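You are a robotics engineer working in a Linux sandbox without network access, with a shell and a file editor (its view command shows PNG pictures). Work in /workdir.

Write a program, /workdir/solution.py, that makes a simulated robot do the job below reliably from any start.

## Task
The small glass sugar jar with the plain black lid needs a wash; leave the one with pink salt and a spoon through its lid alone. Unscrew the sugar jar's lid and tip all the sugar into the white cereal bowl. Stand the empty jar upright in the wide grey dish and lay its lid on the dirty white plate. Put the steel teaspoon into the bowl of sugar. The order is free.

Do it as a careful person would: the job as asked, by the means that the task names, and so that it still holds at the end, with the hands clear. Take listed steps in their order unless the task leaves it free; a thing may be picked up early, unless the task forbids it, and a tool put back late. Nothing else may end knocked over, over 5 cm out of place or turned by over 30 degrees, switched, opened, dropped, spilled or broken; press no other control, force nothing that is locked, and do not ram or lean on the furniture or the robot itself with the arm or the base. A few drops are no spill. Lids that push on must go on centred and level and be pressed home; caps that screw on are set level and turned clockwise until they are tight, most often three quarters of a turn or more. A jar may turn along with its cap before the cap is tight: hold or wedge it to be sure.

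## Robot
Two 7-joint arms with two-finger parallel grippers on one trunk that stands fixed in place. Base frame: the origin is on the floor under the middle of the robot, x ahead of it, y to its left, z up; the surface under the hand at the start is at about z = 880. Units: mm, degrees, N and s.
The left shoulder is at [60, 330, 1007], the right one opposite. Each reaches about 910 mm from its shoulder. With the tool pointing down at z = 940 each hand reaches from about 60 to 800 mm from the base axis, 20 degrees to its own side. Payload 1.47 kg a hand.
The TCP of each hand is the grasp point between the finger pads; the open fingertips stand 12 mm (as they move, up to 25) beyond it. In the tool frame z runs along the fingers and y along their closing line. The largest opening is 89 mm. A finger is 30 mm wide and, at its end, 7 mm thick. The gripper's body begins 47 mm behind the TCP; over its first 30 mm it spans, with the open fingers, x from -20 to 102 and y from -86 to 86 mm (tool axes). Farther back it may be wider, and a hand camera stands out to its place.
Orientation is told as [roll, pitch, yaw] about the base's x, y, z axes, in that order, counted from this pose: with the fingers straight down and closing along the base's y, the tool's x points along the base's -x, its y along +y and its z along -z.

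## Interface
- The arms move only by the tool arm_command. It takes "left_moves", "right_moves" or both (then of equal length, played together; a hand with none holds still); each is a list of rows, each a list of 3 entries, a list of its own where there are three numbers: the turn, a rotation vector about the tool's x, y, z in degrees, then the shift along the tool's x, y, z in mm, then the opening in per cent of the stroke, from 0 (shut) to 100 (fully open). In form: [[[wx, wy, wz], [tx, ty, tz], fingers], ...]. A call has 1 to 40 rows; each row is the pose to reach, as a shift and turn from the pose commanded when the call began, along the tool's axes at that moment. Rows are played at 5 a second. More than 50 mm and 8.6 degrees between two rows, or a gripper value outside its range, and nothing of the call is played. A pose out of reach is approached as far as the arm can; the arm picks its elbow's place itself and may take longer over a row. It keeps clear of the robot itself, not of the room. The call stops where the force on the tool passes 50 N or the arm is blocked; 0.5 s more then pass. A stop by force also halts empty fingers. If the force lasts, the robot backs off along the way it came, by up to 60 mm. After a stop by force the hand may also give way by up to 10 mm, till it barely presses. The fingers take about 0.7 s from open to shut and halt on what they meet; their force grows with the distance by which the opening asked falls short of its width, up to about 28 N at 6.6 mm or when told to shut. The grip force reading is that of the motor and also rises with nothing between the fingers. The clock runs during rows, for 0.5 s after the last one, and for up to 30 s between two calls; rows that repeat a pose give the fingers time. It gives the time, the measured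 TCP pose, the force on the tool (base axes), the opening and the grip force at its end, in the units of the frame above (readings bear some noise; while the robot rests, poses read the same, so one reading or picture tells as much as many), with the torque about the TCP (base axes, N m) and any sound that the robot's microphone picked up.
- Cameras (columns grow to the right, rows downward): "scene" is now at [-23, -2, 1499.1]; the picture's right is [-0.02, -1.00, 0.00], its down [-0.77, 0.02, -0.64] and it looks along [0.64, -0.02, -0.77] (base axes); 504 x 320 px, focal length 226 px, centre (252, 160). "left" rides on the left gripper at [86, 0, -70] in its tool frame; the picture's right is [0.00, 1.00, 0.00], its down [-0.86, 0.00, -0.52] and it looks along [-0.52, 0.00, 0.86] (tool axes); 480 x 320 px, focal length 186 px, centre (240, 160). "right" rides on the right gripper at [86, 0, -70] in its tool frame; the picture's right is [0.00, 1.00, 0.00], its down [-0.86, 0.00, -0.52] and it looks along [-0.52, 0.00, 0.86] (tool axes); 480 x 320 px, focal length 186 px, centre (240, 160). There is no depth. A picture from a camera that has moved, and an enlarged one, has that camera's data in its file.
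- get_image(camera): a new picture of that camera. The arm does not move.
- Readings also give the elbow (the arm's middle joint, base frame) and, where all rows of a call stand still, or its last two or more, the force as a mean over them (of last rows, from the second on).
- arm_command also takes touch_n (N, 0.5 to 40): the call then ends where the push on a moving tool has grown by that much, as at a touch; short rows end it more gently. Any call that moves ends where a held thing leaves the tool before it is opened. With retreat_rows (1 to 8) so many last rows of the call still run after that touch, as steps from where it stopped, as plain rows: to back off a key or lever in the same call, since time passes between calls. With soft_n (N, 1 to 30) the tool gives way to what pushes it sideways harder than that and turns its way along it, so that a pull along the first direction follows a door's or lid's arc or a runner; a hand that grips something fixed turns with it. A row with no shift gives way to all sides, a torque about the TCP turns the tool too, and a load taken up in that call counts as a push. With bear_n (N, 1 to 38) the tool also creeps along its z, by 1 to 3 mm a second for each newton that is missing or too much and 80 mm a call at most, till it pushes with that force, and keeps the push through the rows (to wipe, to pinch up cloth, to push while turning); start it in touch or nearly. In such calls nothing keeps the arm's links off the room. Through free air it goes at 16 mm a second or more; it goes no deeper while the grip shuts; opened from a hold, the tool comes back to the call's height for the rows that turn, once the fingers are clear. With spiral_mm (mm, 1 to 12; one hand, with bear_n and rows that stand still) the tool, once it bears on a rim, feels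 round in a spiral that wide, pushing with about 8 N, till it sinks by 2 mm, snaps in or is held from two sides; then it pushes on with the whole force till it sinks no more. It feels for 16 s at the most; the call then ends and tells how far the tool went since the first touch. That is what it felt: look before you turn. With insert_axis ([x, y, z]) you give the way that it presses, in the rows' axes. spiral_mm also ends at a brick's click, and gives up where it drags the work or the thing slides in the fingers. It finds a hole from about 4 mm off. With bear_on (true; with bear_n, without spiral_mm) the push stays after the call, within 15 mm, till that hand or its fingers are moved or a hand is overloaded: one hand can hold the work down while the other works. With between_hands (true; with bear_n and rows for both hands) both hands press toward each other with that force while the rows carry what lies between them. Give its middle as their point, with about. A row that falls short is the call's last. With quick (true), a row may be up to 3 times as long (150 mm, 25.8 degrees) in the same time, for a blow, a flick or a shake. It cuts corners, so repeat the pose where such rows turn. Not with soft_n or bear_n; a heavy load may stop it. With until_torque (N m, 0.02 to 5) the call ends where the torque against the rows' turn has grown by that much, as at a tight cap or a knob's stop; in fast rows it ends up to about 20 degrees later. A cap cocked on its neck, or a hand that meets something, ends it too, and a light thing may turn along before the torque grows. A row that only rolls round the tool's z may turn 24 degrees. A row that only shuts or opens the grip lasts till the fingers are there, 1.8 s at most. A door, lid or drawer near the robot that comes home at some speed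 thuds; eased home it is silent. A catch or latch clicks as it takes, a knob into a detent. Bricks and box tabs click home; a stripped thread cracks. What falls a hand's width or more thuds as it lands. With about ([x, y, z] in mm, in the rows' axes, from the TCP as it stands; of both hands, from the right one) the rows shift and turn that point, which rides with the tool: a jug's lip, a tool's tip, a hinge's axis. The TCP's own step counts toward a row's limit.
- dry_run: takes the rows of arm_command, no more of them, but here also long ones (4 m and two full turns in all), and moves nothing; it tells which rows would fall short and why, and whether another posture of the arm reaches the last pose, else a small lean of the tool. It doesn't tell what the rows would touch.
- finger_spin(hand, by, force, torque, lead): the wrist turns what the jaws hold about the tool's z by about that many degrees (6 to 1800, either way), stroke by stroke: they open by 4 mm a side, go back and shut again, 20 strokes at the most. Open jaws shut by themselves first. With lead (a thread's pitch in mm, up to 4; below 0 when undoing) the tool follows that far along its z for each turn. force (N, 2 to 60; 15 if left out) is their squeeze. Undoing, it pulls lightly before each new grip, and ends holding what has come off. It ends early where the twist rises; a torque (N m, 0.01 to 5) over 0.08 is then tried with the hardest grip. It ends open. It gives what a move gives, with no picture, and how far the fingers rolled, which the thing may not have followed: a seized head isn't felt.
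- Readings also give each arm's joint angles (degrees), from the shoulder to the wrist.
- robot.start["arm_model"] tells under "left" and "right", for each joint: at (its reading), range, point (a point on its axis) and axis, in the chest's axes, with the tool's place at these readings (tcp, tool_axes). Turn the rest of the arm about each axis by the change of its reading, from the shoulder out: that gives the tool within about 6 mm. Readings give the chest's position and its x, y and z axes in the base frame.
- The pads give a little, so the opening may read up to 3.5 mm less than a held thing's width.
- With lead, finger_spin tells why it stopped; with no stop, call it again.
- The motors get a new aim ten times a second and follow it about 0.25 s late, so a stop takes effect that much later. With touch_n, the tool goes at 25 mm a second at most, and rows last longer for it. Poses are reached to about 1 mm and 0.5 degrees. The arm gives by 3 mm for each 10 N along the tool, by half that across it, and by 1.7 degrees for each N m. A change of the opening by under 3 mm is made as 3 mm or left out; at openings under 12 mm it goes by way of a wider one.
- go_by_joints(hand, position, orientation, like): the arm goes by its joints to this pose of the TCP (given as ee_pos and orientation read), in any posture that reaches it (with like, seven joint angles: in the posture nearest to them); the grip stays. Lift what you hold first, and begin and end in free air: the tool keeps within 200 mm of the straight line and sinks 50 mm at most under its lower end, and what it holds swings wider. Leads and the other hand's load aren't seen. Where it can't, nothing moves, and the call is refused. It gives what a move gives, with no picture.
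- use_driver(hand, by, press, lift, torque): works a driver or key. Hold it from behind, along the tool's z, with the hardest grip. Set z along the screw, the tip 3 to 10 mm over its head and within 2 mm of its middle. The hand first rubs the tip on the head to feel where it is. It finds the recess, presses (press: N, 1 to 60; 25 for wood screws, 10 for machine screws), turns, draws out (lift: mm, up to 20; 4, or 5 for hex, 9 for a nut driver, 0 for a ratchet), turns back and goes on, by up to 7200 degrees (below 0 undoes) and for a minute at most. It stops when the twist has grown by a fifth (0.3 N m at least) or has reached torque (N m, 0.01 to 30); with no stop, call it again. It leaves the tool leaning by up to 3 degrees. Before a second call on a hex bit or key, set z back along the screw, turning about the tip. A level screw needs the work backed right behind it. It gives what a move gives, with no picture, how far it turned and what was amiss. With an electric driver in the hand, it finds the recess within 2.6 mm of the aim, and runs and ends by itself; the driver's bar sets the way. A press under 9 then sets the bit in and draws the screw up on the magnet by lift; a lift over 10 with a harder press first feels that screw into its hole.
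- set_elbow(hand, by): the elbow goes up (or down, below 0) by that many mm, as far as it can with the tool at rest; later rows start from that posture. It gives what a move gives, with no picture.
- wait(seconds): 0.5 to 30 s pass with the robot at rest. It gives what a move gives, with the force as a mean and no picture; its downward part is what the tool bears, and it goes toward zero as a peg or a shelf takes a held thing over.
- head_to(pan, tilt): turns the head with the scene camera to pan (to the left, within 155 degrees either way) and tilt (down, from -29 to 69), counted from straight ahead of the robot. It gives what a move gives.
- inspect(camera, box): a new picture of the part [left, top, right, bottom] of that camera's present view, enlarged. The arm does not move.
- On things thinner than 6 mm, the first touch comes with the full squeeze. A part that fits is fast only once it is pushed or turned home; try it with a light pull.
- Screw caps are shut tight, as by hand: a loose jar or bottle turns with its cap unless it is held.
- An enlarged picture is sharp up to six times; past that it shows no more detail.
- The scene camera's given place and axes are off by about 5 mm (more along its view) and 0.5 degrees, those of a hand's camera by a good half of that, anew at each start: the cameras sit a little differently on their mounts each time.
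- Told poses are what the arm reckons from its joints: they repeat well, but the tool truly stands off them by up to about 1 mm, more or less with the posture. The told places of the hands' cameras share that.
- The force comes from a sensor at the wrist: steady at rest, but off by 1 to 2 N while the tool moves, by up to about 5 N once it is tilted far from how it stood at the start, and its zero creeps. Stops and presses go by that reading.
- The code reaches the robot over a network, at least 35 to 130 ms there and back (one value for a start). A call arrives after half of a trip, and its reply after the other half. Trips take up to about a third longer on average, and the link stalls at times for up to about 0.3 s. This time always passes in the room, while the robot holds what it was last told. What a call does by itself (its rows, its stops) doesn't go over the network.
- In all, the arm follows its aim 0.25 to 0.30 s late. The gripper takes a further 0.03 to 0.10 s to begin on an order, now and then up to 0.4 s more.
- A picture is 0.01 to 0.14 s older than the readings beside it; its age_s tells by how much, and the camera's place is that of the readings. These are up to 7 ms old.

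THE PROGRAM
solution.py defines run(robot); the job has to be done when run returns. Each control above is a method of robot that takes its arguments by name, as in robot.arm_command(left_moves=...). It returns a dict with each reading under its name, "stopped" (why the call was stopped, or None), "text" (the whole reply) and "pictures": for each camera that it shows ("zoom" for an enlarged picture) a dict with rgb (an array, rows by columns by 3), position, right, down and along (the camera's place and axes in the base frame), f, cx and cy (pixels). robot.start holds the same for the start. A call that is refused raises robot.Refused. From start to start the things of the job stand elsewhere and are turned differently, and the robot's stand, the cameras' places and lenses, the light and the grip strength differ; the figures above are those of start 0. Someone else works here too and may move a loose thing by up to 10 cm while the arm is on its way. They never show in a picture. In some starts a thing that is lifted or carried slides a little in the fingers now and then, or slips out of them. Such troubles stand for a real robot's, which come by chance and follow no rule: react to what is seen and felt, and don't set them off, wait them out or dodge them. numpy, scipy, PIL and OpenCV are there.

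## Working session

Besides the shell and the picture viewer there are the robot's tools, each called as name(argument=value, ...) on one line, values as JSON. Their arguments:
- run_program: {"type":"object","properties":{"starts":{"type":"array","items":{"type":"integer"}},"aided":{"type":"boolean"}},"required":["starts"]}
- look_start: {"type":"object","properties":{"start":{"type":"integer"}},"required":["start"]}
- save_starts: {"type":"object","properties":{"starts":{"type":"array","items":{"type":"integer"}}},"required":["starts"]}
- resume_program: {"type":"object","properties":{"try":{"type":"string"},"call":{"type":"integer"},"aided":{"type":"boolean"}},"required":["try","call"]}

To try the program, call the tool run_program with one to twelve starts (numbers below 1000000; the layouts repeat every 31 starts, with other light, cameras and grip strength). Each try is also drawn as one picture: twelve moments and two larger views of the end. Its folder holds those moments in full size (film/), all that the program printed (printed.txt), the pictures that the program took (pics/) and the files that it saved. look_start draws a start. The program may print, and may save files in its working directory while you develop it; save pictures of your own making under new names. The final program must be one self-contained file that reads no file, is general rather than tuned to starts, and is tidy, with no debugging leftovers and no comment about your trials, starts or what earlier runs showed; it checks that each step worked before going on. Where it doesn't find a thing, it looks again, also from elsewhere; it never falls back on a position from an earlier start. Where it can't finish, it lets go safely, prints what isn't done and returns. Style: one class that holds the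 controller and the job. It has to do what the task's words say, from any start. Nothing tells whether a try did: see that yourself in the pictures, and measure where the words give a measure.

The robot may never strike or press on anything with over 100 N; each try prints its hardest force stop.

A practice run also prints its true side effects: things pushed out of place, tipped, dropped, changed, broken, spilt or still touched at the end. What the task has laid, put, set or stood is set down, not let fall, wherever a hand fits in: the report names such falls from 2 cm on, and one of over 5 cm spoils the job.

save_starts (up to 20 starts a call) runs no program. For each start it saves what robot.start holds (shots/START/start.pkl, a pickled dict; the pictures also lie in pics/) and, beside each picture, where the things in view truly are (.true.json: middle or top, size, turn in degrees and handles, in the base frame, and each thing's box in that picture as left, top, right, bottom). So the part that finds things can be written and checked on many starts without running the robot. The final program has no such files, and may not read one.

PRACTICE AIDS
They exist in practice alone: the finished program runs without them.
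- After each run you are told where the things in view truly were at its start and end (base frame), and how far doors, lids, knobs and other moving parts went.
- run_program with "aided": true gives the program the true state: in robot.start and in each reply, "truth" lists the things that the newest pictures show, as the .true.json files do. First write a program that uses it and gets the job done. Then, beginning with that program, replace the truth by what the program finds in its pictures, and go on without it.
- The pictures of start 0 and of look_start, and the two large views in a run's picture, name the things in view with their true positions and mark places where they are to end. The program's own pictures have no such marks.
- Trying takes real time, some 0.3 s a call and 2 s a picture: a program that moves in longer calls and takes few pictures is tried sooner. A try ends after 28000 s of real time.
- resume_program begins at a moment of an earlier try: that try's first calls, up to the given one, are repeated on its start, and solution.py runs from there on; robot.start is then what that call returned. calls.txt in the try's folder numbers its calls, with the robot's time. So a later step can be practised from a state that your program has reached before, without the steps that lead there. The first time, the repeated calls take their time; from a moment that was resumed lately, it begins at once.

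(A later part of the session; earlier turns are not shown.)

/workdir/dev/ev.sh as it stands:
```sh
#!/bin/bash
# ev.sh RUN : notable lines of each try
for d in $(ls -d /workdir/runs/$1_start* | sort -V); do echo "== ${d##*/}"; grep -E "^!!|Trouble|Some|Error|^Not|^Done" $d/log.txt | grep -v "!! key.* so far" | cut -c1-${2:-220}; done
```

```bash
cd /workdir && bash dev/ev.sh 045 400 | grep -v "poor spoon.*close_in\|MOVED spoon" | sed -E "s/hand dist before.*after \[[0-9, ]*\]//; s/'//g; s/, 880.0//g" | cut -c1-150
```

```text
== 045_start4
!! located 0 [626.1, -137.0] 8s
!! LAID 0 bowl [592.7, -33.1] 244.4 gap 1.3 old [623.3, 24.3]
!! located 1 [591.4, -39.6] 10s
!! LAID 1 bowl [581.9, -192.2] 114.8 gap 6.1 old [630.5, -259.0]
!! poor spoon err [-14.2, -130.2] 68.5 score 0.27 shown 3.00 24 survey
!! poor spoon err [8.0, -6.7] 176.2 score 0.31 shown 5.00 25 survey
!! poor spoon err [6.0, -0.3] -0.9 score 0.40 shown 7.00 26 survey
!! poor spoon err [6.6, -2.1] -0.9 score 0.41 shown 5.80 27 survey
!! poor spoon err [6.2, -0.9] -1.0 score 0.42 shown 8.78 28 survey
!! poor spoon err [6.7, -2.6] -1.0 score 0.42 shown 6.43 29 survey
!! poor spoon err [6.7, -2.6] -1.0 score 0.42 shown 6.43 30 survey
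!! poor spoon err [6.2, -0.9] -1.0 score 0.42 shown 8.78 31 survey
!! located 2 [585.3, -189.9] 161s
!! LAID 2 dish [438.9, -263.4] 303.0 gap 12.4 old [500.5, -259.7]
!! located 3 [438.5, -260.5] 9s
!! stopped 392.7 stopped in row 7 (right hand): the held thing left the tool; the commanded pose is now the measured one
!! Trouble laying 3 the spoon slipped out of the right hand
!! poor spoon err [-7.5, 11.0] -1.1 score 0.53 shown 2.27 50 survey
!! located 4 [389.5, -248.0] 10s
!! poor spoon err [-10.2, 6.4] -6.2 score 0.49 shown 0.81 51 fetch_spoon/approach
!! Trouble 4 the right hand missed the spoon
!! located 4 [386.8, -252.6] 8s
!! poor spoon err [-14.8, 5.6] -6.0 score 0.50 shown 0.74 59 fetch_spoon/approach
!! stopped 467.0 stopped in row 2 (right hand): the held thing left the tool; the commanded pose is now the measured one
!! Trouble 4 the spoon slipped out of the right hand
!! poor spoon err [-5.7, 12.2] 0.6 score 0.52 shown 2.09 66 survey
!! located 4 [395.3, -237.8] 8s
!! LAID 4 jar [278.0, -33.1] 90.8 gap 9.0 old [352.9, -15.3]
!! located 5 [275.9, -24.4] 9s
!! LAID 5 bowl [428.1, -195.2] 6.7 gap 11.2 old [332.7, -219.1]
!! poor spoon err [5.0, 1.9] 0.4 score 0.28 shown 1.98 82 survey
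!! poor spoon err [4.8, -0.7] -0.9 score 0.29 shown 3.47 83 survey
!! poor spoon err [1.6, -0.5] -2.0 score 0.41 shown 5.10 84 survey
!! poor spoon err [2.5, -0.5] -2.1 score 0.41 shown 5.79 85 survey
!! poor spoon err [1.6, -0.5] -2.0 score 0.35 shown 6.07 86 survey
!! poor spoon err [2.5, -0.5] -2.1 score 0.36 shown 6.43 87 survey
!! poor spoon err [2.5, -0.5] -2.1 score 0.36 shown 6.43 88 survey
!! poor spoon err [1.6, -0.5] -2.0 score 0.35 shown 6.07 89 survey
!! poor spoon err [5.2, 3.0] -0.5 score 0.45 shown 0.98 91 survey
!! located 6 [422.7, -195.6] 142s
Done 738.4
== 045_start10
!! located 0 [659.2, -24.8] 8s
!! LAID 0 bowl [489.2, 137.7] 53.7 gap 2.9 old [462.1, 72.2]
!! poor spoon err [-33.1, -43.7] 1.3 score 0.53 shown 3.00 16 survey
!! located 1 [450.9, 87.3] 12s
!! poor spoon err [-6.0, -11.5] 1.1 score 0.43 shown 1.00 17 fetch_spoon/approach
!! LAID 1 bowl [453.0, 114.4] 253.0 gap -1.7 old [454.0, 36.0]
!! located 2 [446.6, 124.6] 15s
!! LAID 2 dish [416.0, -425.2] 126.3 gap 10.5 old [380.6, -473.7]
!! located 3 [416.2, -421.8] 8s
!! MOVED dish [441.0, -250.0, 902.0] [563.0, -108.0, 902.0] 0 t 284.1  [_lay, g, approach, g, move]
!! LAID 3 bowl [465.0, 149.3] 30.0 gap 3.6 old [527.9, 114.2]
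!! poor spoon err [4.9, 0.2] -1.4 score 0.46 shown 2.43 41 survey
!! located 4 [462.9, 155.2] 11s
!! poor spoon err [-30.7, -43.0] 9.3 score 0.18 shown 0.65 42 fetch_spoon/approach
!! dry run refused right 332.4 [row 5, 6 (row 5: the arm is stretched; short by 11.0 mm and 2.0 degrees; another posture of the arm reaches the last p
!! dry run refused right 332.4 [row 5, 6 (row 5: the arm is stretched; short by 11.0 mm and 2.0 degrees; another posture of the arm reaches the last p
!! dry run refused right 332.4 [row 5, 6 (row 5: the arm is stretched; short by 11.0 mm and 2.0 degrees; another posture of the arm reaches the last p
!! dry run refused right 332.4 [row 5, 6 (row 5: the arm is stretched; short by 11.0 mm and 2.0 degrees; another posture of the arm reaches the last p
!! dry run refused right 332.4 [row 5, 6 (row 5: the arm is stretched; short by 11.0 mm and 2.0 degrees; another posture of the arm reaches the last p
!! dry run refused right 332.4 [row 5, 6 (row 5: the arm is stretched; short by 11.0 mm and 2.0 degrees; another posture of the arm reaches the last p
!! Trouble laying 4 the right hand did not get to the jar
Done 332.4
== 045_start13
!! located 0 [753.4, -221.6] 9s
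!! LAID 0 bowl [617.4, 55.0] 139.6 gap -2.7 old [591.1, 146.8]
!! located 1 [605.1, 44.7] 13s
!! stopped 138.7 stopped in row 2 (left hand): the held thing left the tool; the commanded pose is now the measured one
!! Trouble 1 the spoon slipped out of the left hand
!! located 1 [607.9, 44.0] 12s
!! LAID 1 bowl [564.5, -113.7] 212.5 gap 13.0 old [551.7, -30.6]
!! located 2 [562.4, -115.7] 13s
!! LAID 2 dish [630.4, -492.7] 140.4 gap 3.5 old [662.1, -423.3]
!! poor spoon err [-3.1, 0.6] -4.3 score 0.32 shown 3.00 40 survey
!! poor spoon err [0.6, -2.6] 1.0 score 0.46 shown 5.00 41 survey
!! located 3 [630.6, -495.6] 29s
!! LAID 3 bowl [615.9, -3.6] 280.2 gap -2.2 old [593.0, 83.3]
!! located 4 [611.3, -7.8] 10s
!! LAID 4 jar [498.0, -198.2] 284.2 gap 7.3 old [467.3, -286.4]
!! located 5 [494.5, -199.5] 10s
!! LAID 5 bowl [595.3, 50.7] 331.9 gap 12.9 old [550.8, 92.4]
!! located 6 [589.7, 49.4] 14s
!! stopped 487.3 stopped in row 2 (right hand): the held thing left the tool; the commanded pose is now the measured one
!! Trouble 6 the spoon slipped out of the right hand
!! located 6 [583.9, 47.9] 9s
Done 531.3
== 045_start26
!! located 0 [635.2, -51.8] 8s
!! LAID 0 bowl [534.6, -44.5] 301.8 gap 3.5 old [500.3, -109.1]
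!! located 1 [535.8, -46.3] 8s
!! MOVED bowl [511.0, 95.0, 914.0] [510.0, 147.0, 914.0] 0 t 133.9  [_lay, g, approach, g, move]
!! LAID 1 bowl [379.3, 159.1] 151.4 gap 0.4 old [313.1, 213.5]
!! located 2 [377.0, 163.3] 13s
!! dry run refused left 181.8 [row 5, 6 (row 5: the arm is stretched; short by 6.0 mm and 1.0 degrees; another posture of the arm reaches the last pos
!! dry run refused left 181.8 [row 5, 6 (row 5: the arm is stretched; short by 6.0 mm and 1.0 degrees; another posture of the arm reaches the last pos
!! dry run refused left 181.8 [row 5, 6 (row 5: the arm is stretched; short by 6.0 mm and 1.0 degrees; another posture of the arm reaches the last pos
!! dry run refused left 181.8 [row 5, 6 (row 5: the arm is stretched; short by 6.0 mm and 1.0 degrees; another posture of the arm reaches the last pos
!! dry run refused left 181.8 [row 5, 6 (row 5: the arm is stretched; short by 6.0 mm and 1.0 degrees; another posture of the arm reaches the last pos
!! dry run refused left 181.8 [row 5, 6 (row 5: the arm is stretched; short by 6.0 mm and 1.0 degrees; another posture of the arm reaches the last pos
!! Trouble laying 2 the left hand did not get to the jar
Done 181.8
```

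```bash
cd /workdir && grep -B9 -A3 "MOVED dish" runs/045_start10/log.txt | cut -c1-150; echo; grep -B7 -A3 "MOVED bowl" runs/045_start26/log.txt | cut -c1-150; ls runs/045_start10/film runs/045_start26/film | tr '\n' ' '
```

```text
      plan <locals> right cost 15627.8 [0.6, 50.2, 151.4] [55, 63, 1, 25, 0, 83, -41] 2.2s
      plan <locals> right cost 6245.0 [-0.4, 32.9, 32.0] [62, 63, 1, 21, -2, 90, 80] 2.2s
      plan <locals> right cost 215.2 [1.0, 4.1, -4.2] [31, 46, 38, 50, -25, 91, -107] 1.9s
      plan <locals> right cost 7646.4 [-0.4, 11.6, -32.5] [61, 61, 8, 25, -7, 90, -172] 2.2s
      plan <locals> right cost 11185.7 [0.2, 90.4, 46.5] [-122, -62, 172, 25, 5, 86, 103] 2.2s
      plan <locals> right cost 343.1 [0.1, 28.5, -160.0] [46, 62, 10, 17, -10, 100, 49] 1.9s
      plan <locals> right cost 250.6 [1.0, 7.1, -3.0] [29, 46, 41, 52, -29, 90, 84] 1.8s
      plan <locals> right cost 45448.6 [-1.0, 1.6, 112.2] [53, 63, 48, 33, -43, 92, -172] 2.5s
      plan <locals> right cost 22.9 [1.0, 12.2, -8.0] [19, 35, 47, 72, -26, 82, 33] 2.0s
!! MOVED dish [441.0, -250.0, 902.0] [563.0, -108.0, 902.0] 0 t 284.1 hand dist before [811, 182] after [811, 410] ['_lay', 'g', 'approach', 'g', 'mov
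        inhand spoon [9.5, -2.6, 19.2] 91 3.2
    284.1 approach right [455.8, 143.7, 1015.0] F [0.1, 0.0, -0.3] T [-0.02, 0.0, -0.02] w 3.2 24.6 
      use None/r:23 [1.0, 12.2, -8.0] [17, 39, 45, 85, -29, 68, 36]

    122.5 fetch_spoon right [529.9, -36.1, 905.6] F [-0.2, -0.7, 0.6] T [0.08, 0.04, -0.02] w 30.0 0.4 touch
    123.3 shift right [529.9, -36.1, 905.6] F [-0.1, -0.7, 0.2] T [0.08, 0.01, -0.01] w 29.7 0.3 
    124.5 grip right [529.9, -36.1, 905.9] F [-0.1, -0.6, 0.6] T [0.08, 0.01, -0.02] w 7.5 28.4 
        inhand spoon [-14.2, -0.4, 17.9] 0 7.5
    125.5 fetch_spoon right [529.5, -35.7, 928.4] F [-0.2, -0.3, -0.6] T [0.05, -0.02, -0.01] w 7.5 27.6 
      plan <locals> right cost 12607.7 [-0.5, 100.5, 24.3] [44, 74, -96, 33, -93, -92, -110] 1.1s
      plan <locals> right cost 2.7 [-1.0, 33.8, 6.3] [47, 23, 13, 81, -7, 77, 90] 1.2s
!! MOVED bowl [511.0, 95.0, 914.0] [510.0, 147.0, 914.0] 0 t 133.9 hand dist before [558, 133] after [558, 171] ['_lay', 'g', 'approach', 'g', 'move']
        inhand spoon [-14.2, -0.6, 18.4] 0 7.5
    133.9 approach right [387.6, 153.9, 1016.9] F [0.0, -0.4, -0.5] T [0.06, -0.01, 0.02] w 7.5 27.8 
      use None/r:3 [-1.0, 33.8, 6.3] [47, 26, 12, 93, -8, 62, 91]
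runs/045_start10/film: 00_0s.png 01_16s.png 02_34s.png 03_64s.png 04_91s.png 05_109s.png 06_135s.png 07_160s.png 08_194s.png 09_231s.png 10_294s.png 11_334s.png  runs/045_start26/film: 00_0s.png 01_11s.png 02_28s.png 03_41s.png 04_63s.png 05_74s.png 06_96s.png 07_111s.png 08_125s.png 09_142s.png 10_164s.png 11_182s.png 
```

```bash
cd /workdir && ls && wc -l src/*.py
```

```text
dev
final_040.py
log.txt
pics
runs
shots
solution.py
src
src_016
src_017
src_019
src_025
src_026
src_030
src_038
src_040
start0
  169 src/a_head.py
  193 src/b_model.py
  148 src/c_move.py
  326 src/d_see.py
  498 src/e_job.py
 1334 total
```

```bash
cd /workdir && cat dev/awk.py && diff -r src src_040
```

```text
"""experiment: lay the spoon at awkward places, then search for it and pick it up again (aided)"""
def _gap(s,place,heading):
    pts=place+along(np.linspace(-70,58,12),level(heading));r=np.r_[[4]*9,[14]*3]
    return {n:(apart(pts,p)-r-SHAPES[n][1]).min() for n,p in s.at.items() if n in SHAPES},s.room(pts+along(10)).min()
def _lay(s,hand,rng,k):
    load=s.held[hand];want=['bowl','bowl','dish','bowl','jar','bowl','plate','bowl'][k%8]
    for _ in range(3000):
        place=s.at[want]*(1,1,0)+along(COUNTER)+rng.uniform(90,190)*level(rng.uniform(0,360));heading=rng.uniform(0,360)
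        g,room=_gap(s,place,heading)
        if not(-4<g[want]<14 and min(v for n,v in g.items() if n!=want)>5 and room>30 and apart(s.spots,place).min()<15): continue
        def script(d):
            tool=turn(along(heading+d))@load.axes.T;tcp=place+along(5)+50*level(heading+d)-tool@load.head
            return [(tcp+along(110),tool),(tcp,tool),(tcp-30*tool[...,2]+along(70),tool)],0*d
        s.tries=getattr(s,'tries',0)+1
        plan=s.plan(hand,script,[(-1,1)],('counter',),SPOON_OPENING,load=SimpleNamespace(**{**vars(load),'balls':load.balls*(1,1,1,0.3)+np.r_[load.axes[:,2]*12,0]}))
        if plan.cost<35 or s.tries>25 and plan.cost<44: break
        if s.tries>40: raise SystemError('no place')
    s.tries=0
    above,down,away=s.approach(None,lambda:plan).poses()
    s.move(hand,above,(down[0]+along(8),down[1]));s.move(hand,(down[0]-along(3),down[1]),step=3,touch=2)
    s.release(hand,SPOON_OPENING);s.move(hand,away);s.release(hand)
    for _ in range(200):
        old=place+rng.uniform(60,100)*level(rng.uniform(0,360))
        if min(_gap(s,old,heading)[0].values())>20: break
    s.at['spoon'],s.doubt['spoon'],s.spoon_heading=old,MOVED,heading
    P('!! LAID',k,want,place,heading,'gap',g[want],'old',old)
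    return place
def _awk(s):
    rng=np.random.default_rng(int(abs(s.robot.start['right_ee_pos'][0])*10));s.survey();s.poured=True;laid=None
    for k in range(7):
        for t in range(4):
            try:
                t0=s.state['time_s'];s.survey();P('!! located',k,s.at['spoon'],'%.0fs'%(s.state['time_s']-t0))
                if laid is not None and t==0: pass
                s.fetch_spoon();break
            except s.mishaps as e: P('!! Trouble',k,str(e));s.back_off()
        else: return
        if k<6:
            try: laid=_lay(s,[h for h in HANDS if s.held[h]][0],rng,k)
            except s.mishaps as e:
                P('!! Trouble laying',k,str(e));s.back_off();laid=None
                if any(s.held.values()): return
Job.run=_awk
diff -r src/a_head.py src_040/a_head.py
24d23
< HAND_CAMERA = np.array([86.0, 0.0, -70.0])
167c166
<         self.pours, self.bearable = 0, BEARABLE
---
>         self.pours = 0
diff -r src/b_model.py src_040/b_model.py
130,131d129
<             if load:  # The posture must be one that the arm can change to with the load staying where it is.
<                 cost += np.sum((self.forward(hand, (joints + near) / 2)[0] - origin[0]) ** 2, 1) / 150
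diff -r src/c_move.py src_040/c_move.py
36c36
<         """Postures on the straight line to the goal, the present one first; a hand with a load keeps its place.
---
>         """Postures on the straight line to the goal, the present one first.
47c47
<         return self.inverse(hand, postures, self.forward(hand, goal)[:2], 6) if self.held[hand] else postures
---
>         return postures
diff -r src/d_see.py src_040/d_see.py
142,151d141
<     def behind_things(self, view, points):
<         """Which points of the counter the round things hide from a view."""
<         rays = (view.position - points) / (view.position - points)[..., 2:]
<         hidden = np.zeros(points.shape[:2], bool)
<         for name in self.at.keys() & SHAPES.keys():
<             floor, rim, top, _ = SHAPES[name]
<             for share in np.linspace(0, 1, 4):
<                 hidden |= apart(points + rays * top * share, self.at[name]) < floor + (rim - floor) * share ** 0.7 + 4
<         return hidden
< 
155d144
<         free &= ~self.behind_things(view, points)
163c152
<         odd = free * odd / (1 + odd) * (1 - 0.6 * bare)  # Shadows on bare counter count for less.
---
>         odd = free * odd / (1 + odd)
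293c282
<         elif missing and not (missing == ["spoon"] and self.peek_for_spoon(views)):
---
>         elif missing:
310,326d298
< 
<     def peek_for_spoon(self, views):
<         """Look for the spoon from close by: where the views show its likeliest trace, and where it last was."""
<         places = [self.find("spoon", views, self.middle, 420).place]
<         if "spoon" in self.at:
<             places += [self.find("spoon", views, self.at["spoon"], 125).place, self.at["spoon"]]
<         finds = []
<         for place in places:
<             plan = cheapest(self.plan_peek(hand, place) for hand in HANDS)
<             if plan.cost < BEARABLE:
<                 self.travel(plan.hand, plan.first)
<                 finds.append(self.find("spoon", [self.snap(plan.hand)], place, 125))
<                 self.park(plan.hand)
<         finds = [found for found in finds if found.score > FOUND]
<         if finds:
<             self.believe("spoon", max(finds, key=lambda found: found.score))
<         return bool(finds)
diff -r src/e_job.py src_040/e_job.py
21,30d20
<     def plan_peek(self, hand, place):
<         """Plan to hold the hand's camera over a place, looking down past the fingers."""
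<         def script(heading, pitch, height, short):
<             tool = facing(heading, pitch)
<             camera = place + along(height) - along(short, level(heading))
<             return [(camera - tool @ HAND_CAMERA, tool)], ((height - 260) / 30) ** 2 + (short / 20) ** 2
< 
<         ahead = self.toward(hand, place)
<         return self.plan(hand, script, [(ahead - 90, ahead + 90), (50, 72), (240, 420), (0, 100)])
< 
121c111
<         return self.plan(hand, script, [(-200, 200), (35, 50)], ("counter", "bowl"), SPOON_OPENING, load=load, **scene)
---
>         return self.plan(hand, script, [(-180, 180), (35, 50)], ("counter", "bowl"), SPOON_OPENING, load=load, **scene)
170,171c160
<             if plan.cost > self.bearable:
<                 self.bearable += 7  # Rather a tighter way next time than none.
---
>             if plan.cost > BEARABLE:
389c378
<                 if pinch.cost < self.bearable:
---
>                 if pinch.cost < BEARABLE:
```

```bash
cd /workdir && cat src/a_head.py src/b_model.py
```

```text
"""Empty the sugar jar into the cereal bowl, then put jar, lid and teaspoon in their places.

One hand holds the jar from the side while the other unscrews the lid from above. Every move is
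first rehearsed on a model of the arms. Lengths are in mm and angles in degrees.
"""
from collections import Counter
from contextlib import suppress
from functools import partial
from types import SimpleNamespace

import cv2
import numpy as np
from scipy import ndimage
from scipy.spatial.transform import Rotation

HANDS = ("left", "right")
CAMERAS = ("scene", *HANDS)
OTHER = {"left": "right", "right": "left"}
SIDE = {"left": 1, "right": -1}
UP = np.array([0.0, 0.0, 1.0])
TOOL_DOWN = np.diag([-1.0, 1.0, -1.0])
COUNTER = 880.0
STROKE = 89.0
HAND_CAMERA = np.array([86.0, 0.0, -70.0])

# Round things: radius of the floor, radius and height of the rim, height of the floor.
SHAPES = {
    "bowl": (40, 75, 68, 9),
    "dish": (50, 115, 45, 6),
    "plate": (60, 100, 20, 6),
    "jar": (0, 34, 111, 111),
    "lid": (0, 34, 20, 20),
}
# How round things look: the radius and height of their outlines, then by how much they are darker and
# cooler than what is around them (too little, enough, not yet too much, too much).
LOOKS = {
    "bowl": ([(74, 68)], (-1.2, -0.8, 0.15, 0.5), (-0.02, 0.05, 0.3, 0.45)),
    "dish": ([(114, 46)], (-0.1, 0.15, 1.1, 1.6), (-0.02, 0.05, 0.3, 0.45)),
    "plate": ([(99, 20)], (-1.0, -0.7, 0.05, 0.3), (-0.02, 0.05, 0.3, 0.45)),
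    "jar": ([(31.5, 108)], (0.4, 1.2, 8, 9), None),
    "lid": ([(31.5, 17)], (0.4, 1.2, 8, 9), None),
    "open jar": ([(33, 84), (33, 6)], None, None),
}
HEADINGS = np.arange(0.0, 360, 6)
CELL = 2.5
# The least score of a find: near where the thing was, and anywhere else.
FOUND, SURE = 0.42, 0.5
# Doubt about a place: after a close look, when the thing may have shifted, and when it has fallen.
CLOSE, MOVED, LOST = 7.0, 15.0, 80.0
CLUTTER_HEIGHT = 260.0
# Wall cupboards may hang so far out from a shoulder and so high over the counter.
CUPBOARDS = (540.0, 630.0)

JAR_WIDTH, JAR_HEIGHT, LID_TOP = 66.0, 105.0, 111.0
LID_GRIP = 19.0
THREAD_PITCH = 3.0
SPOON_OPENING = 30.0

# Side grips on the jar (pitch of the hand, height over the foot). The low one leaves room for the
# other hand on the lid; the high one keeps the hand over the rims of bowl and dish.
LOW_GRIP, HIGH_GRIP = (10.0, 56.0), (18.0, 76.0)
CARRY_GRIPS = (HIGH_GRIP, (40.0, 76.0))
JAR_DEPTH = 4.0
LIFT = 22.0
# A jar that slides down in the fingers ends up hanging by its neck.
SLIDE, NECK_GRIP, NECK_WIDTH = 28.0, 108.0, 57.0

# The robot as balls (x, y, z, radius). Those of a finger count y from its pad.
FINGER_BALLS = np.array([(9, 4, 12, 7), (-9, 4, 12, 7), (0, 9, -12, 15), (0, 22, -42, 16), (0, 30, -62, 15)], float)
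HAND_BALLS = np.array([(3, 27, -72, 27), (3, -27, -72, 27), (0, 14, -110, 39), (0, -14, -110, 39), (0, 0, -150, 45),
                       (-44, 0, -97, 18), (-44, 0, -113, 18), (93, 0, -85, 23), (62, 0, -108, 17),
                       (0, 0, -195, 41), (0, 0, -240, 42), (0, 0, -270, 42)], float)
# Those of the forearm have their share of its length from the wrist, and their shift along the wrist's hinge.
FOREARM_BALLS = np.array([(0, -15, 50), (0, 62, 50), (0.2, 62, 46), (0.4, 25, 58),
                          (0.6, 0, 52), (0.8, 0, 54), (1, 0, 58)])
ARM_RADII = np.r_[FOREARM_BALLS[:, 2], 70, 62, 62, 62]
TRUNK_BALLS = np.array([(-70, 0, z, 85) for z in range(950, 1451, 100)] + [(-40, 0, 1500, 100)], float)
JOINT_LOW = np.array([-155, -45, -155, 38, -155, -77, -155], float)
JOINT_HIGH = np.array([155, 100, 155, 160, 155, 138, 155], float)
USUAL_JOINTS = (-60, -40, -110, 50, -130, -70, -130), (60, 80, 110, 140, 130, 110, 130)

# Costs of a plan: one that needs no bettering, and the worst that is still followed.
GOOD, BEARABLE = 12.0, 45.0
# How often to look round and go on, to meet the same trouble, and to pour, before giving up.
ROUNDS, REPEATS, POURS = 20, 6, 3


def turn(vector):
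    """Rotation matrices of rotation vectors."""
    return Rotation.from_rotvec(vector, degrees=True).as_matrix()


def turn_between(start, end):
    """Rotation vectors, in base axes, that take one orientation to the other."""
    step = end @ np.swapaxes(start, -1, -2)
    sine = (step[..., [2, 0, 1], [1, 2, 0]] - step[..., [1, 2, 0], [2, 0, 1]]) / 2
    size = np.linalg.norm(sine, axis=-1, keepdims=True) + 1e-12
    cosine = (np.trace(step, axis1=-2, axis2=-1)[..., None] - 1) / 2
    return sine / size * np.degrees(np.arctan2(size, cosine))


def along(length, direction=UP):
    """Vectors of the given lengths in a direction."""
    return np.asarray(length, float)[..., None] * direction


def level(heading):
    """Horizontal unit vectors."""
    angle = np.radians(heading)
    return np.stack([np.cos(angle), np.sin(angle), np.zeros_like(angle)], -1)


def bearing(vector):
    """Heading of vectors, seen from above."""
    return np.degrees(np.arctan2(vector[..., 1], vector[..., 0]))


def facing(heading, pitch, roll=0.0):
    """Tool orientation with the fingers along a heading, pitched down, and the camera on top."""
    return (turn(along(heading)) @ turn(along(pitch - 90, np.array([0, 1, 0]))) @ TOOL_DOWN
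            @ turn(along(180 + roll)))


def apart(one, other):
    """Horizontal distance."""
    return np.linalg.norm((one - other)[..., :2], axis=-1)


def square(span, cell=CELL):
    """A level grid of offsets that reaches so far to each side."""
    steps = np.arange(-(span // cell), span // cell + 1) * cell
    return np.dstack(np.meshgrid(steps, steps, 0.0, indexing="ij"))


def between(start, end, step, angle):
    """Poses that lead straight from one pose to another in steps no larger than given."""
    shift, spin = end[0] - start[0], turn_between(start[1], end[1])
    count = int(np.ceil(max(np.linalg.norm(shift, axis=-1).max() / step,
                            np.linalg.norm(spin, axis=-1).max() / angle, 1)))
    return [(start[0] + shift * k / count, turn(spin * k / count) @ start[1]) for k in range(1, count + 1)]


def cheapest(options):
    """The option with the least cost."""
    return min(options, key=lambda option: option.cost)


class Job:
    """Controls both arms and does the job. A step that goes wrong raises RuntimeError."""

    def __init__(self, robot):
        self.robot = robot
        self.mishaps = (RuntimeError, robot.Refused)
        self.state = dict(robot.start)
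        self.random = np.random.default_rng(0)
        self.arms = {hand: self.arm_model(hand) for hand in HANDS}
        self.aim = {hand: self.pose(hand) for hand in HANDS}
        self.opening = {hand: STROKE for hand in HANDS}
        self.held = {hand: None for hand in HANDS}
        self.ahead = robot.start["head pan, tilt"][0]
        self.middle = along(COUNTER) + 540 * level(self.ahead)
        self.at, self.doubt = {}, {}
        self.refused, self.bumps, self.fallen = [], [], set()
        self.spoon_heading = 0.0
        self.clutter = self.gaps = self.spots = self.came_from = None
        self.opened = self.poured = self.dipped = False
        self.pours, self.bearable = 0, BEARABLE
        self.first_views = [self.view(picture, camera) for camera, picture in robot.start["pictures"].items()]

    # ------------------------------------------------------------------ model of the arms

    def arm_model(self, hand):
        """The joints of an arm in the base frame, as they stand at the model's zero."""
        model = self.state["arm_model"][hand]
        axes, chest = np.array(self.state["chest axes"]).T, np.array(self.state["chest position"])
        spin = np.array(model["axis"]) @ axes.T
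        spin /= np.linalg.norm(spin, axis=1, keepdims=True)
        return SimpleNamespace(zero=np.array(model["at"]), range=np.array(model["range"]), axes=spin,
                               points=np.array(model["point"]) @ axes.T + chest,
                               cross=np.array([np.cross(np.eye(3), axis) for axis in spin]),
                               tcp=axes @ model["tcp"] + chest, tool=axes @ np.array(model["tool_axes"]).T)

    def forward(self, hand, joints):
        """TCP, tool axes, joint points and joint axes for each row of joint angles."""
        arm = self.arms[hand]
        angles = np.radians(np.atleast_2d(joints) - arm.zero)[..., None, None]
        spin, shift = np.tile(np.eye(3), (len(angles), 1, 1)), 0.0
        points, axes = np.empty((2, len(angles), 7, 3))
        for j, cross in enumerate(arm.cross):
            points[:, j], axes[:, j] = spin @ arm.points[j] + shift, spin @ arm.axes[j]
            spin = spin @ (np.eye(3) + np.sin(angles[:, j]) * cross + (1 - np.cos(angles[:, j])) * (cross @ cross))
            shift = points[:, j] - spin @ arm.points[j]
        return spin @ arm.tcp + shift, spin @ arm.tool, points, axes

    def inverse(self, hand, joints, pose, steps):
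        """Go toward a pose with the least joint motion, as the arm does in its rows."""
        limits = self.arms[hand].range
        for _ in range(steps):
            tcp, tool, points, axes = self.forward(hand, joints)
            error = np.c_[pose[0] - tcp, 250 * np.radians(turn_between(tool, pose[1]))]
            jacobian = np.concatenate([np.cross(axes, tcp[:, None] - points), 250 * axes], 2)
            normal = jacobian.transpose(0, 2, 1) @ jacobian + 150 * np.eye(6)
            change = np.degrees(jacobian @ np.linalg.solve(normal, error[..., None]))[..., 0]
            change /= np.maximum(1, np.abs(change).max(1, keepdims=True) / 25)
            joints = np.clip(joints + change, limits[:, 0] + 3, limits[:, 1] - 3)
        return joints

    def balls(self, hand, joints, opening, load=None):
        """Centres and radii of the balls that stand for arm, hand, fingers and load, in that order."""
        tcp, tool, points, axes = self.forward(hand, joints)
        finger = FINGER_BALLS + (0, opening / 2, 0, 0)
        local = np.vstack([HAND_BALLS, finger, finger * (1, -1, 1, 1)] + ([load.balls] if load else []))
        shoulder, upper, elbow, wrist = (points[:, j] for j in (0, 2, 3, 5))
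        forearm = axes[:, 4] * np.sum(axes[:, 4] * (wrist - elbow), 1, keepdims=True)
        arm = [wrist - share * forearm + SIDE[hand] * aside * axes[:, 5] for share, aside, _ in FOREARM_BALLS] + [elbow]
        arm += [shoulder + share * (upper - shoulder) for share in (0.9, 0.6, 0.3)]
        centres = np.concatenate([np.stack(arm, 1), tcp[:, None] + local[:, :3] @ tool.transpose(0, 2, 1)], 1)
        return centres, np.r_[ARM_RADII, local[:, 3]]

    def crowding(self, hand, joints, opening, load=None, touch=(), partner=None, margin=10):
        """Cost of postures: for joints near their limits and for coming near things or the robot.

        touch names what the fingers are meant to come near. partner is the posture that the other
        arm will have, if not its present one.
        """
        centres, radii = self.balls(hand, joints, opening, load)
        index = np.arange(len(radii))
        in_arm, in_fingers = index < len(ARM_RADII), index >= len(ARM_RADII) + len(HAND_BALLS)
        margin = np.maximum(margin, 18 * in_arm)
        height = centres[..., 2] - COUNTER

        def squeeze(gap, name=None):
            depth = np.maximum(0, 1 - (gap - radii) / margin)
            return 20 * np.sum(depth ** 2 * ~(in_fingers & (name in touch)), 1)

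        cost = np.sum((np.maximum(0, np.maximum(JOINT_LOW - joints, joints - JOINT_HIGH)) / 3) ** 2, -1)
        cost = cost + squeeze(height, "counter")
        cost += squeeze(np.maximum(CUPBOARDS[0] - apart(centres, self.arms[hand].points[0]), CUPBOARDS[1] - height))
        for bump in self.bumps:
            cost += np.minimum(squeeze(np.linalg.norm(centres - bump, axis=-1) - 40), 0.5 * BEARABLE)
        for name, place in self.at.items():
            if name in SHAPES and not (load and name == load.name):
                floor, rim, top, bottom = SHAPES[name]
                out, over = apart(centres, place), centres[..., 2] - place[2]
                share = np.clip((out - floor) / (rim - floor), 0, 1)
                wall = (over - bottom - (top - bottom) * share) * np.cos(np.arctan2(top - bottom, rim - floor))
                edge = np.hypot(out - rim, np.maximum(0, over - top))
                cost += squeeze(np.where((out < rim) & (over < top + rim - out), np.minimum(wall, edge), edge), name)
        room = self.room(centres)
        cost += np.minimum(0.3 * squeeze(room), 0.5 * BEARABLE)
        cost += 2 * np.clip(1 - (room - radii)[:, ~in_fingers].min(1) / 50, 0, 1) ** 2

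        other = OTHER[hand]
        others, sizes = self.balls(other, self.joints(other) if partner is None else partner, STROKE)
        bases = [(*self.arms[side].points[0] - along(drop), 72) for side in HANDS for drop in (0, 100)]
        body = np.vstack([np.c_[others[0], sizes], TRUNK_BALLS, bases])
        gaps = np.sqrt(np.maximum(0, np.sum(centres ** 2, -1)[..., None] - 2 * centres @ body[:, :3].T
                                  + np.sum(body[:, :3] ** 2, -1))) - body[:, 3]
        gaps[:, len(ARM_RADII) - 3:len(ARM_RADII), -len(bases):] = np.inf
        gaps[:, ~in_arm, :len(ARM_RADII)] -= 30
        gaps[:, ~in_arm, len(ARM_RADII):len(sizes)] += 25
        return cost + squeeze(gaps.min(2) - 25)

    def plan(self, hand, script, ranges, touch=(), opening=STROKE, near=None, load=None, partner=None):
        """Search for the values of a script, and the posture, with which the arm best follows it.

        script(*values) gives key poses and a cost of its own. The arm comes from the posture near.
        With a load, the way there is planned too: low over the counter, so that little can happen
        if the load slips. The plan has a cost, the values, the posture at each key pose, and the
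        functions way() and poses(), which give the poses for things as they then stand.
        """
        near = self.joints(hand) if near is None else near
        origin = [part[0] for part in self.forward(hand, near)[:2]]

        def course(*values):
            if load is None:
                poses, cost = script(*values)
                return [], poses, cost
            poses, cost = script(*values[:-2])
            rise, bend = values[-2:]
            return self.way(origin, poses[0], rise, bend), poses, cost + (rise / 50) ** 2 + (bend / 100) ** 2

        low, high = np.array(ranges + ([(0, 140), (-160, 160)] if load else []), float).T
        count, best = 900, None
        values = self.random.uniform(low, high, (count, len(low)))
        if load:
            joints = near + self.random.normal(size=(count, 7)) * self.random.uniform(0, 50, (count, 1))
        else:
            joints = self.random.uniform(*USUAL_JOINTS, (count, 7))
            joints[:, 0] -= SIDE[hand] * self.toward(hand, script(*values.T)[0][0][0])
            joints[:60] = near
        for spread in (0.5, 0.25, 0.1, 0):
            way, poses, cost = course(*values.T)
            path = way + poses
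            joints = self.inverse(hand, joints, path[0], 16 if best is None else 6)
            cost = cost + np.sum(((joints - near) / (40 if load else 100)) ** 2, 1)
            cost += np.sum((joints[:, ::2] / 150) ** 2, 1)
            cost += GOOD * np.exp(-(joints[:, 1] / 4) ** 2)  # With the upper arm upright, the posture is ambiguous.
            if load:  # The posture must be one that the arm can change to with the load staying where it is.
                cost += np.sum((self.forward(hand, (joints + near) / 2)[0] - origin[0]) ** 2, 1) / 150
            keys, worst = [], 0.0
            for index, (last, key) in enumerate(zip(path[:1] + path, path)):
                for pose in between(last, key, 40, 22):
                    before, joints = joints, self.inverse(hand, joints, pose, 2)
                    tcp, tool = self.forward(hand, joints)[:2]
                    miss = np.linalg.norm(np.c_[tcp - pose[0], 4 * turn_between(tool, pose[1])], axis=1)
                    jerk = np.maximum(0, np.abs(joints - before).max(1) - 28)
                    rising, arrived = load and index < 2, index > len(way)
                    crowd = 0 if rising else self.crowding(hand, joints, opening, load, touch * arrived, partner)
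                    worst = np.maximum(worst, crowd + np.maximum(0, miss - 2) ** 2 + (jerk / 3) ** 2)
                keys.append(joints)
            cost += worst
            for other_hand, posture in self.refused:
                cost += 2 * BEARABLE * (other_hand == hand) * (np.abs(keys - posture).max(2).min(0) < 12)
            order = np.argsort(cost)[:20]
            if best is None or cost[order[0]] < best.cost:
                best = SimpleNamespace(hand=hand, cost=cost[order[0]], values=values[order[0]], first=keys[0][order[0]],
                                       keys=[key[order[0]] for key in keys[len(way):]])
            parents = np.repeat(order, 10)
            joints = keys[0][parents] + spread * 60 * self.random.normal(size=(len(parents), 7))
            values = values[parents] + spread * (high - low) / 4 * self.random.normal(size=(len(parents), len(low)))
            values = np.clip(values, low, high)
        best.way, best.poses = (lambda: course(*best.values)[0]), (lambda: course(*best.values)[1])
        return best

    @staticmethod
    def way(start, end, rise, bend):
        """Poses on the way from start to end: it first rises by so many mm, then bends aside by so many.

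        The top of the rise comes twice, so that the lagging arm does not cut that corner.
        """
        begin = start[0] + along(rise)
        finish = end[0] + along(np.maximum(0, begin[..., 2] - end[0][..., 2]))
        aside = level(bearing(finish - begin) + 90)
        middle = (begin + finish) / 2 + along(bend * np.minimum(1, apart(begin, finish) / 200), aside)
        halfway = turn(turn_between(start[1], end[1]) / 2) @ start[1]
        return [tuple(start), (begin, start[1]), (begin, start[1]), (middle, halfway), (finish, end[1])]

    def route(self, hand, goal):
        """Postures that lead to the goal through free air: over all clutter, except near the route's two ends."""
        start, shares = self.joints(hand), np.linspace(0, 1, 7)[1:, None]
        feet, radii = self.balls(hand, np.array([start, goal]), STROKE)

        def cost(vias):
            ends = np.concatenate([np.tile(start, (len(vias), 1, 1)), vias, np.tile(goal, (len(vias), 1, 1))], 1)
            legs = np.diff(ends, axis=1)
            joints = (ends[:, :-1, None] + shares * legs[:, :, None]).reshape(-1, 7)
            centres = self.balls(hand, joints, STROKE)[0]
            ramps = np.min([foot[:, 2] + 0.7 * (apart(centres, foot) - 60) for foot in feet], 0)
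            dip = np.max(np.minimum(ramps, COUNTER + CLUTTER_HEIGHT + radii) - centres[..., 2], 1, initial=0)
            each = self.crowding(hand, joints, self.opening[hand], margin=30) + (dip / 8) ** 2
            return each.reshape(len(vias), -1).mean(1) + np.sum(legs ** 2, (1, 2)) / 4000

        vias = start + np.array([[1 / 3], [2 / 3]]) * (goal - start)
        if self.held[hand] or cost(vias[None])[0] < 0.5 + np.sum((goal - start) ** 2) / 12000:
            return [goal]
        for spread in (35, 30, 25, 20, 15, 12, 10, 8, 6, 4):
            trials = vias + spread * (self.random.normal(size=(120, 1, 7)) + 0.6 * self.random.normal(size=(120, 2, 7)))
            trials = np.concatenate([vias[None], np.clip(trials, JOINT_LOW, JOINT_HIGH)])
            vias = trials[np.argmin(cost(trials))]
        return [*vias, goal]
```

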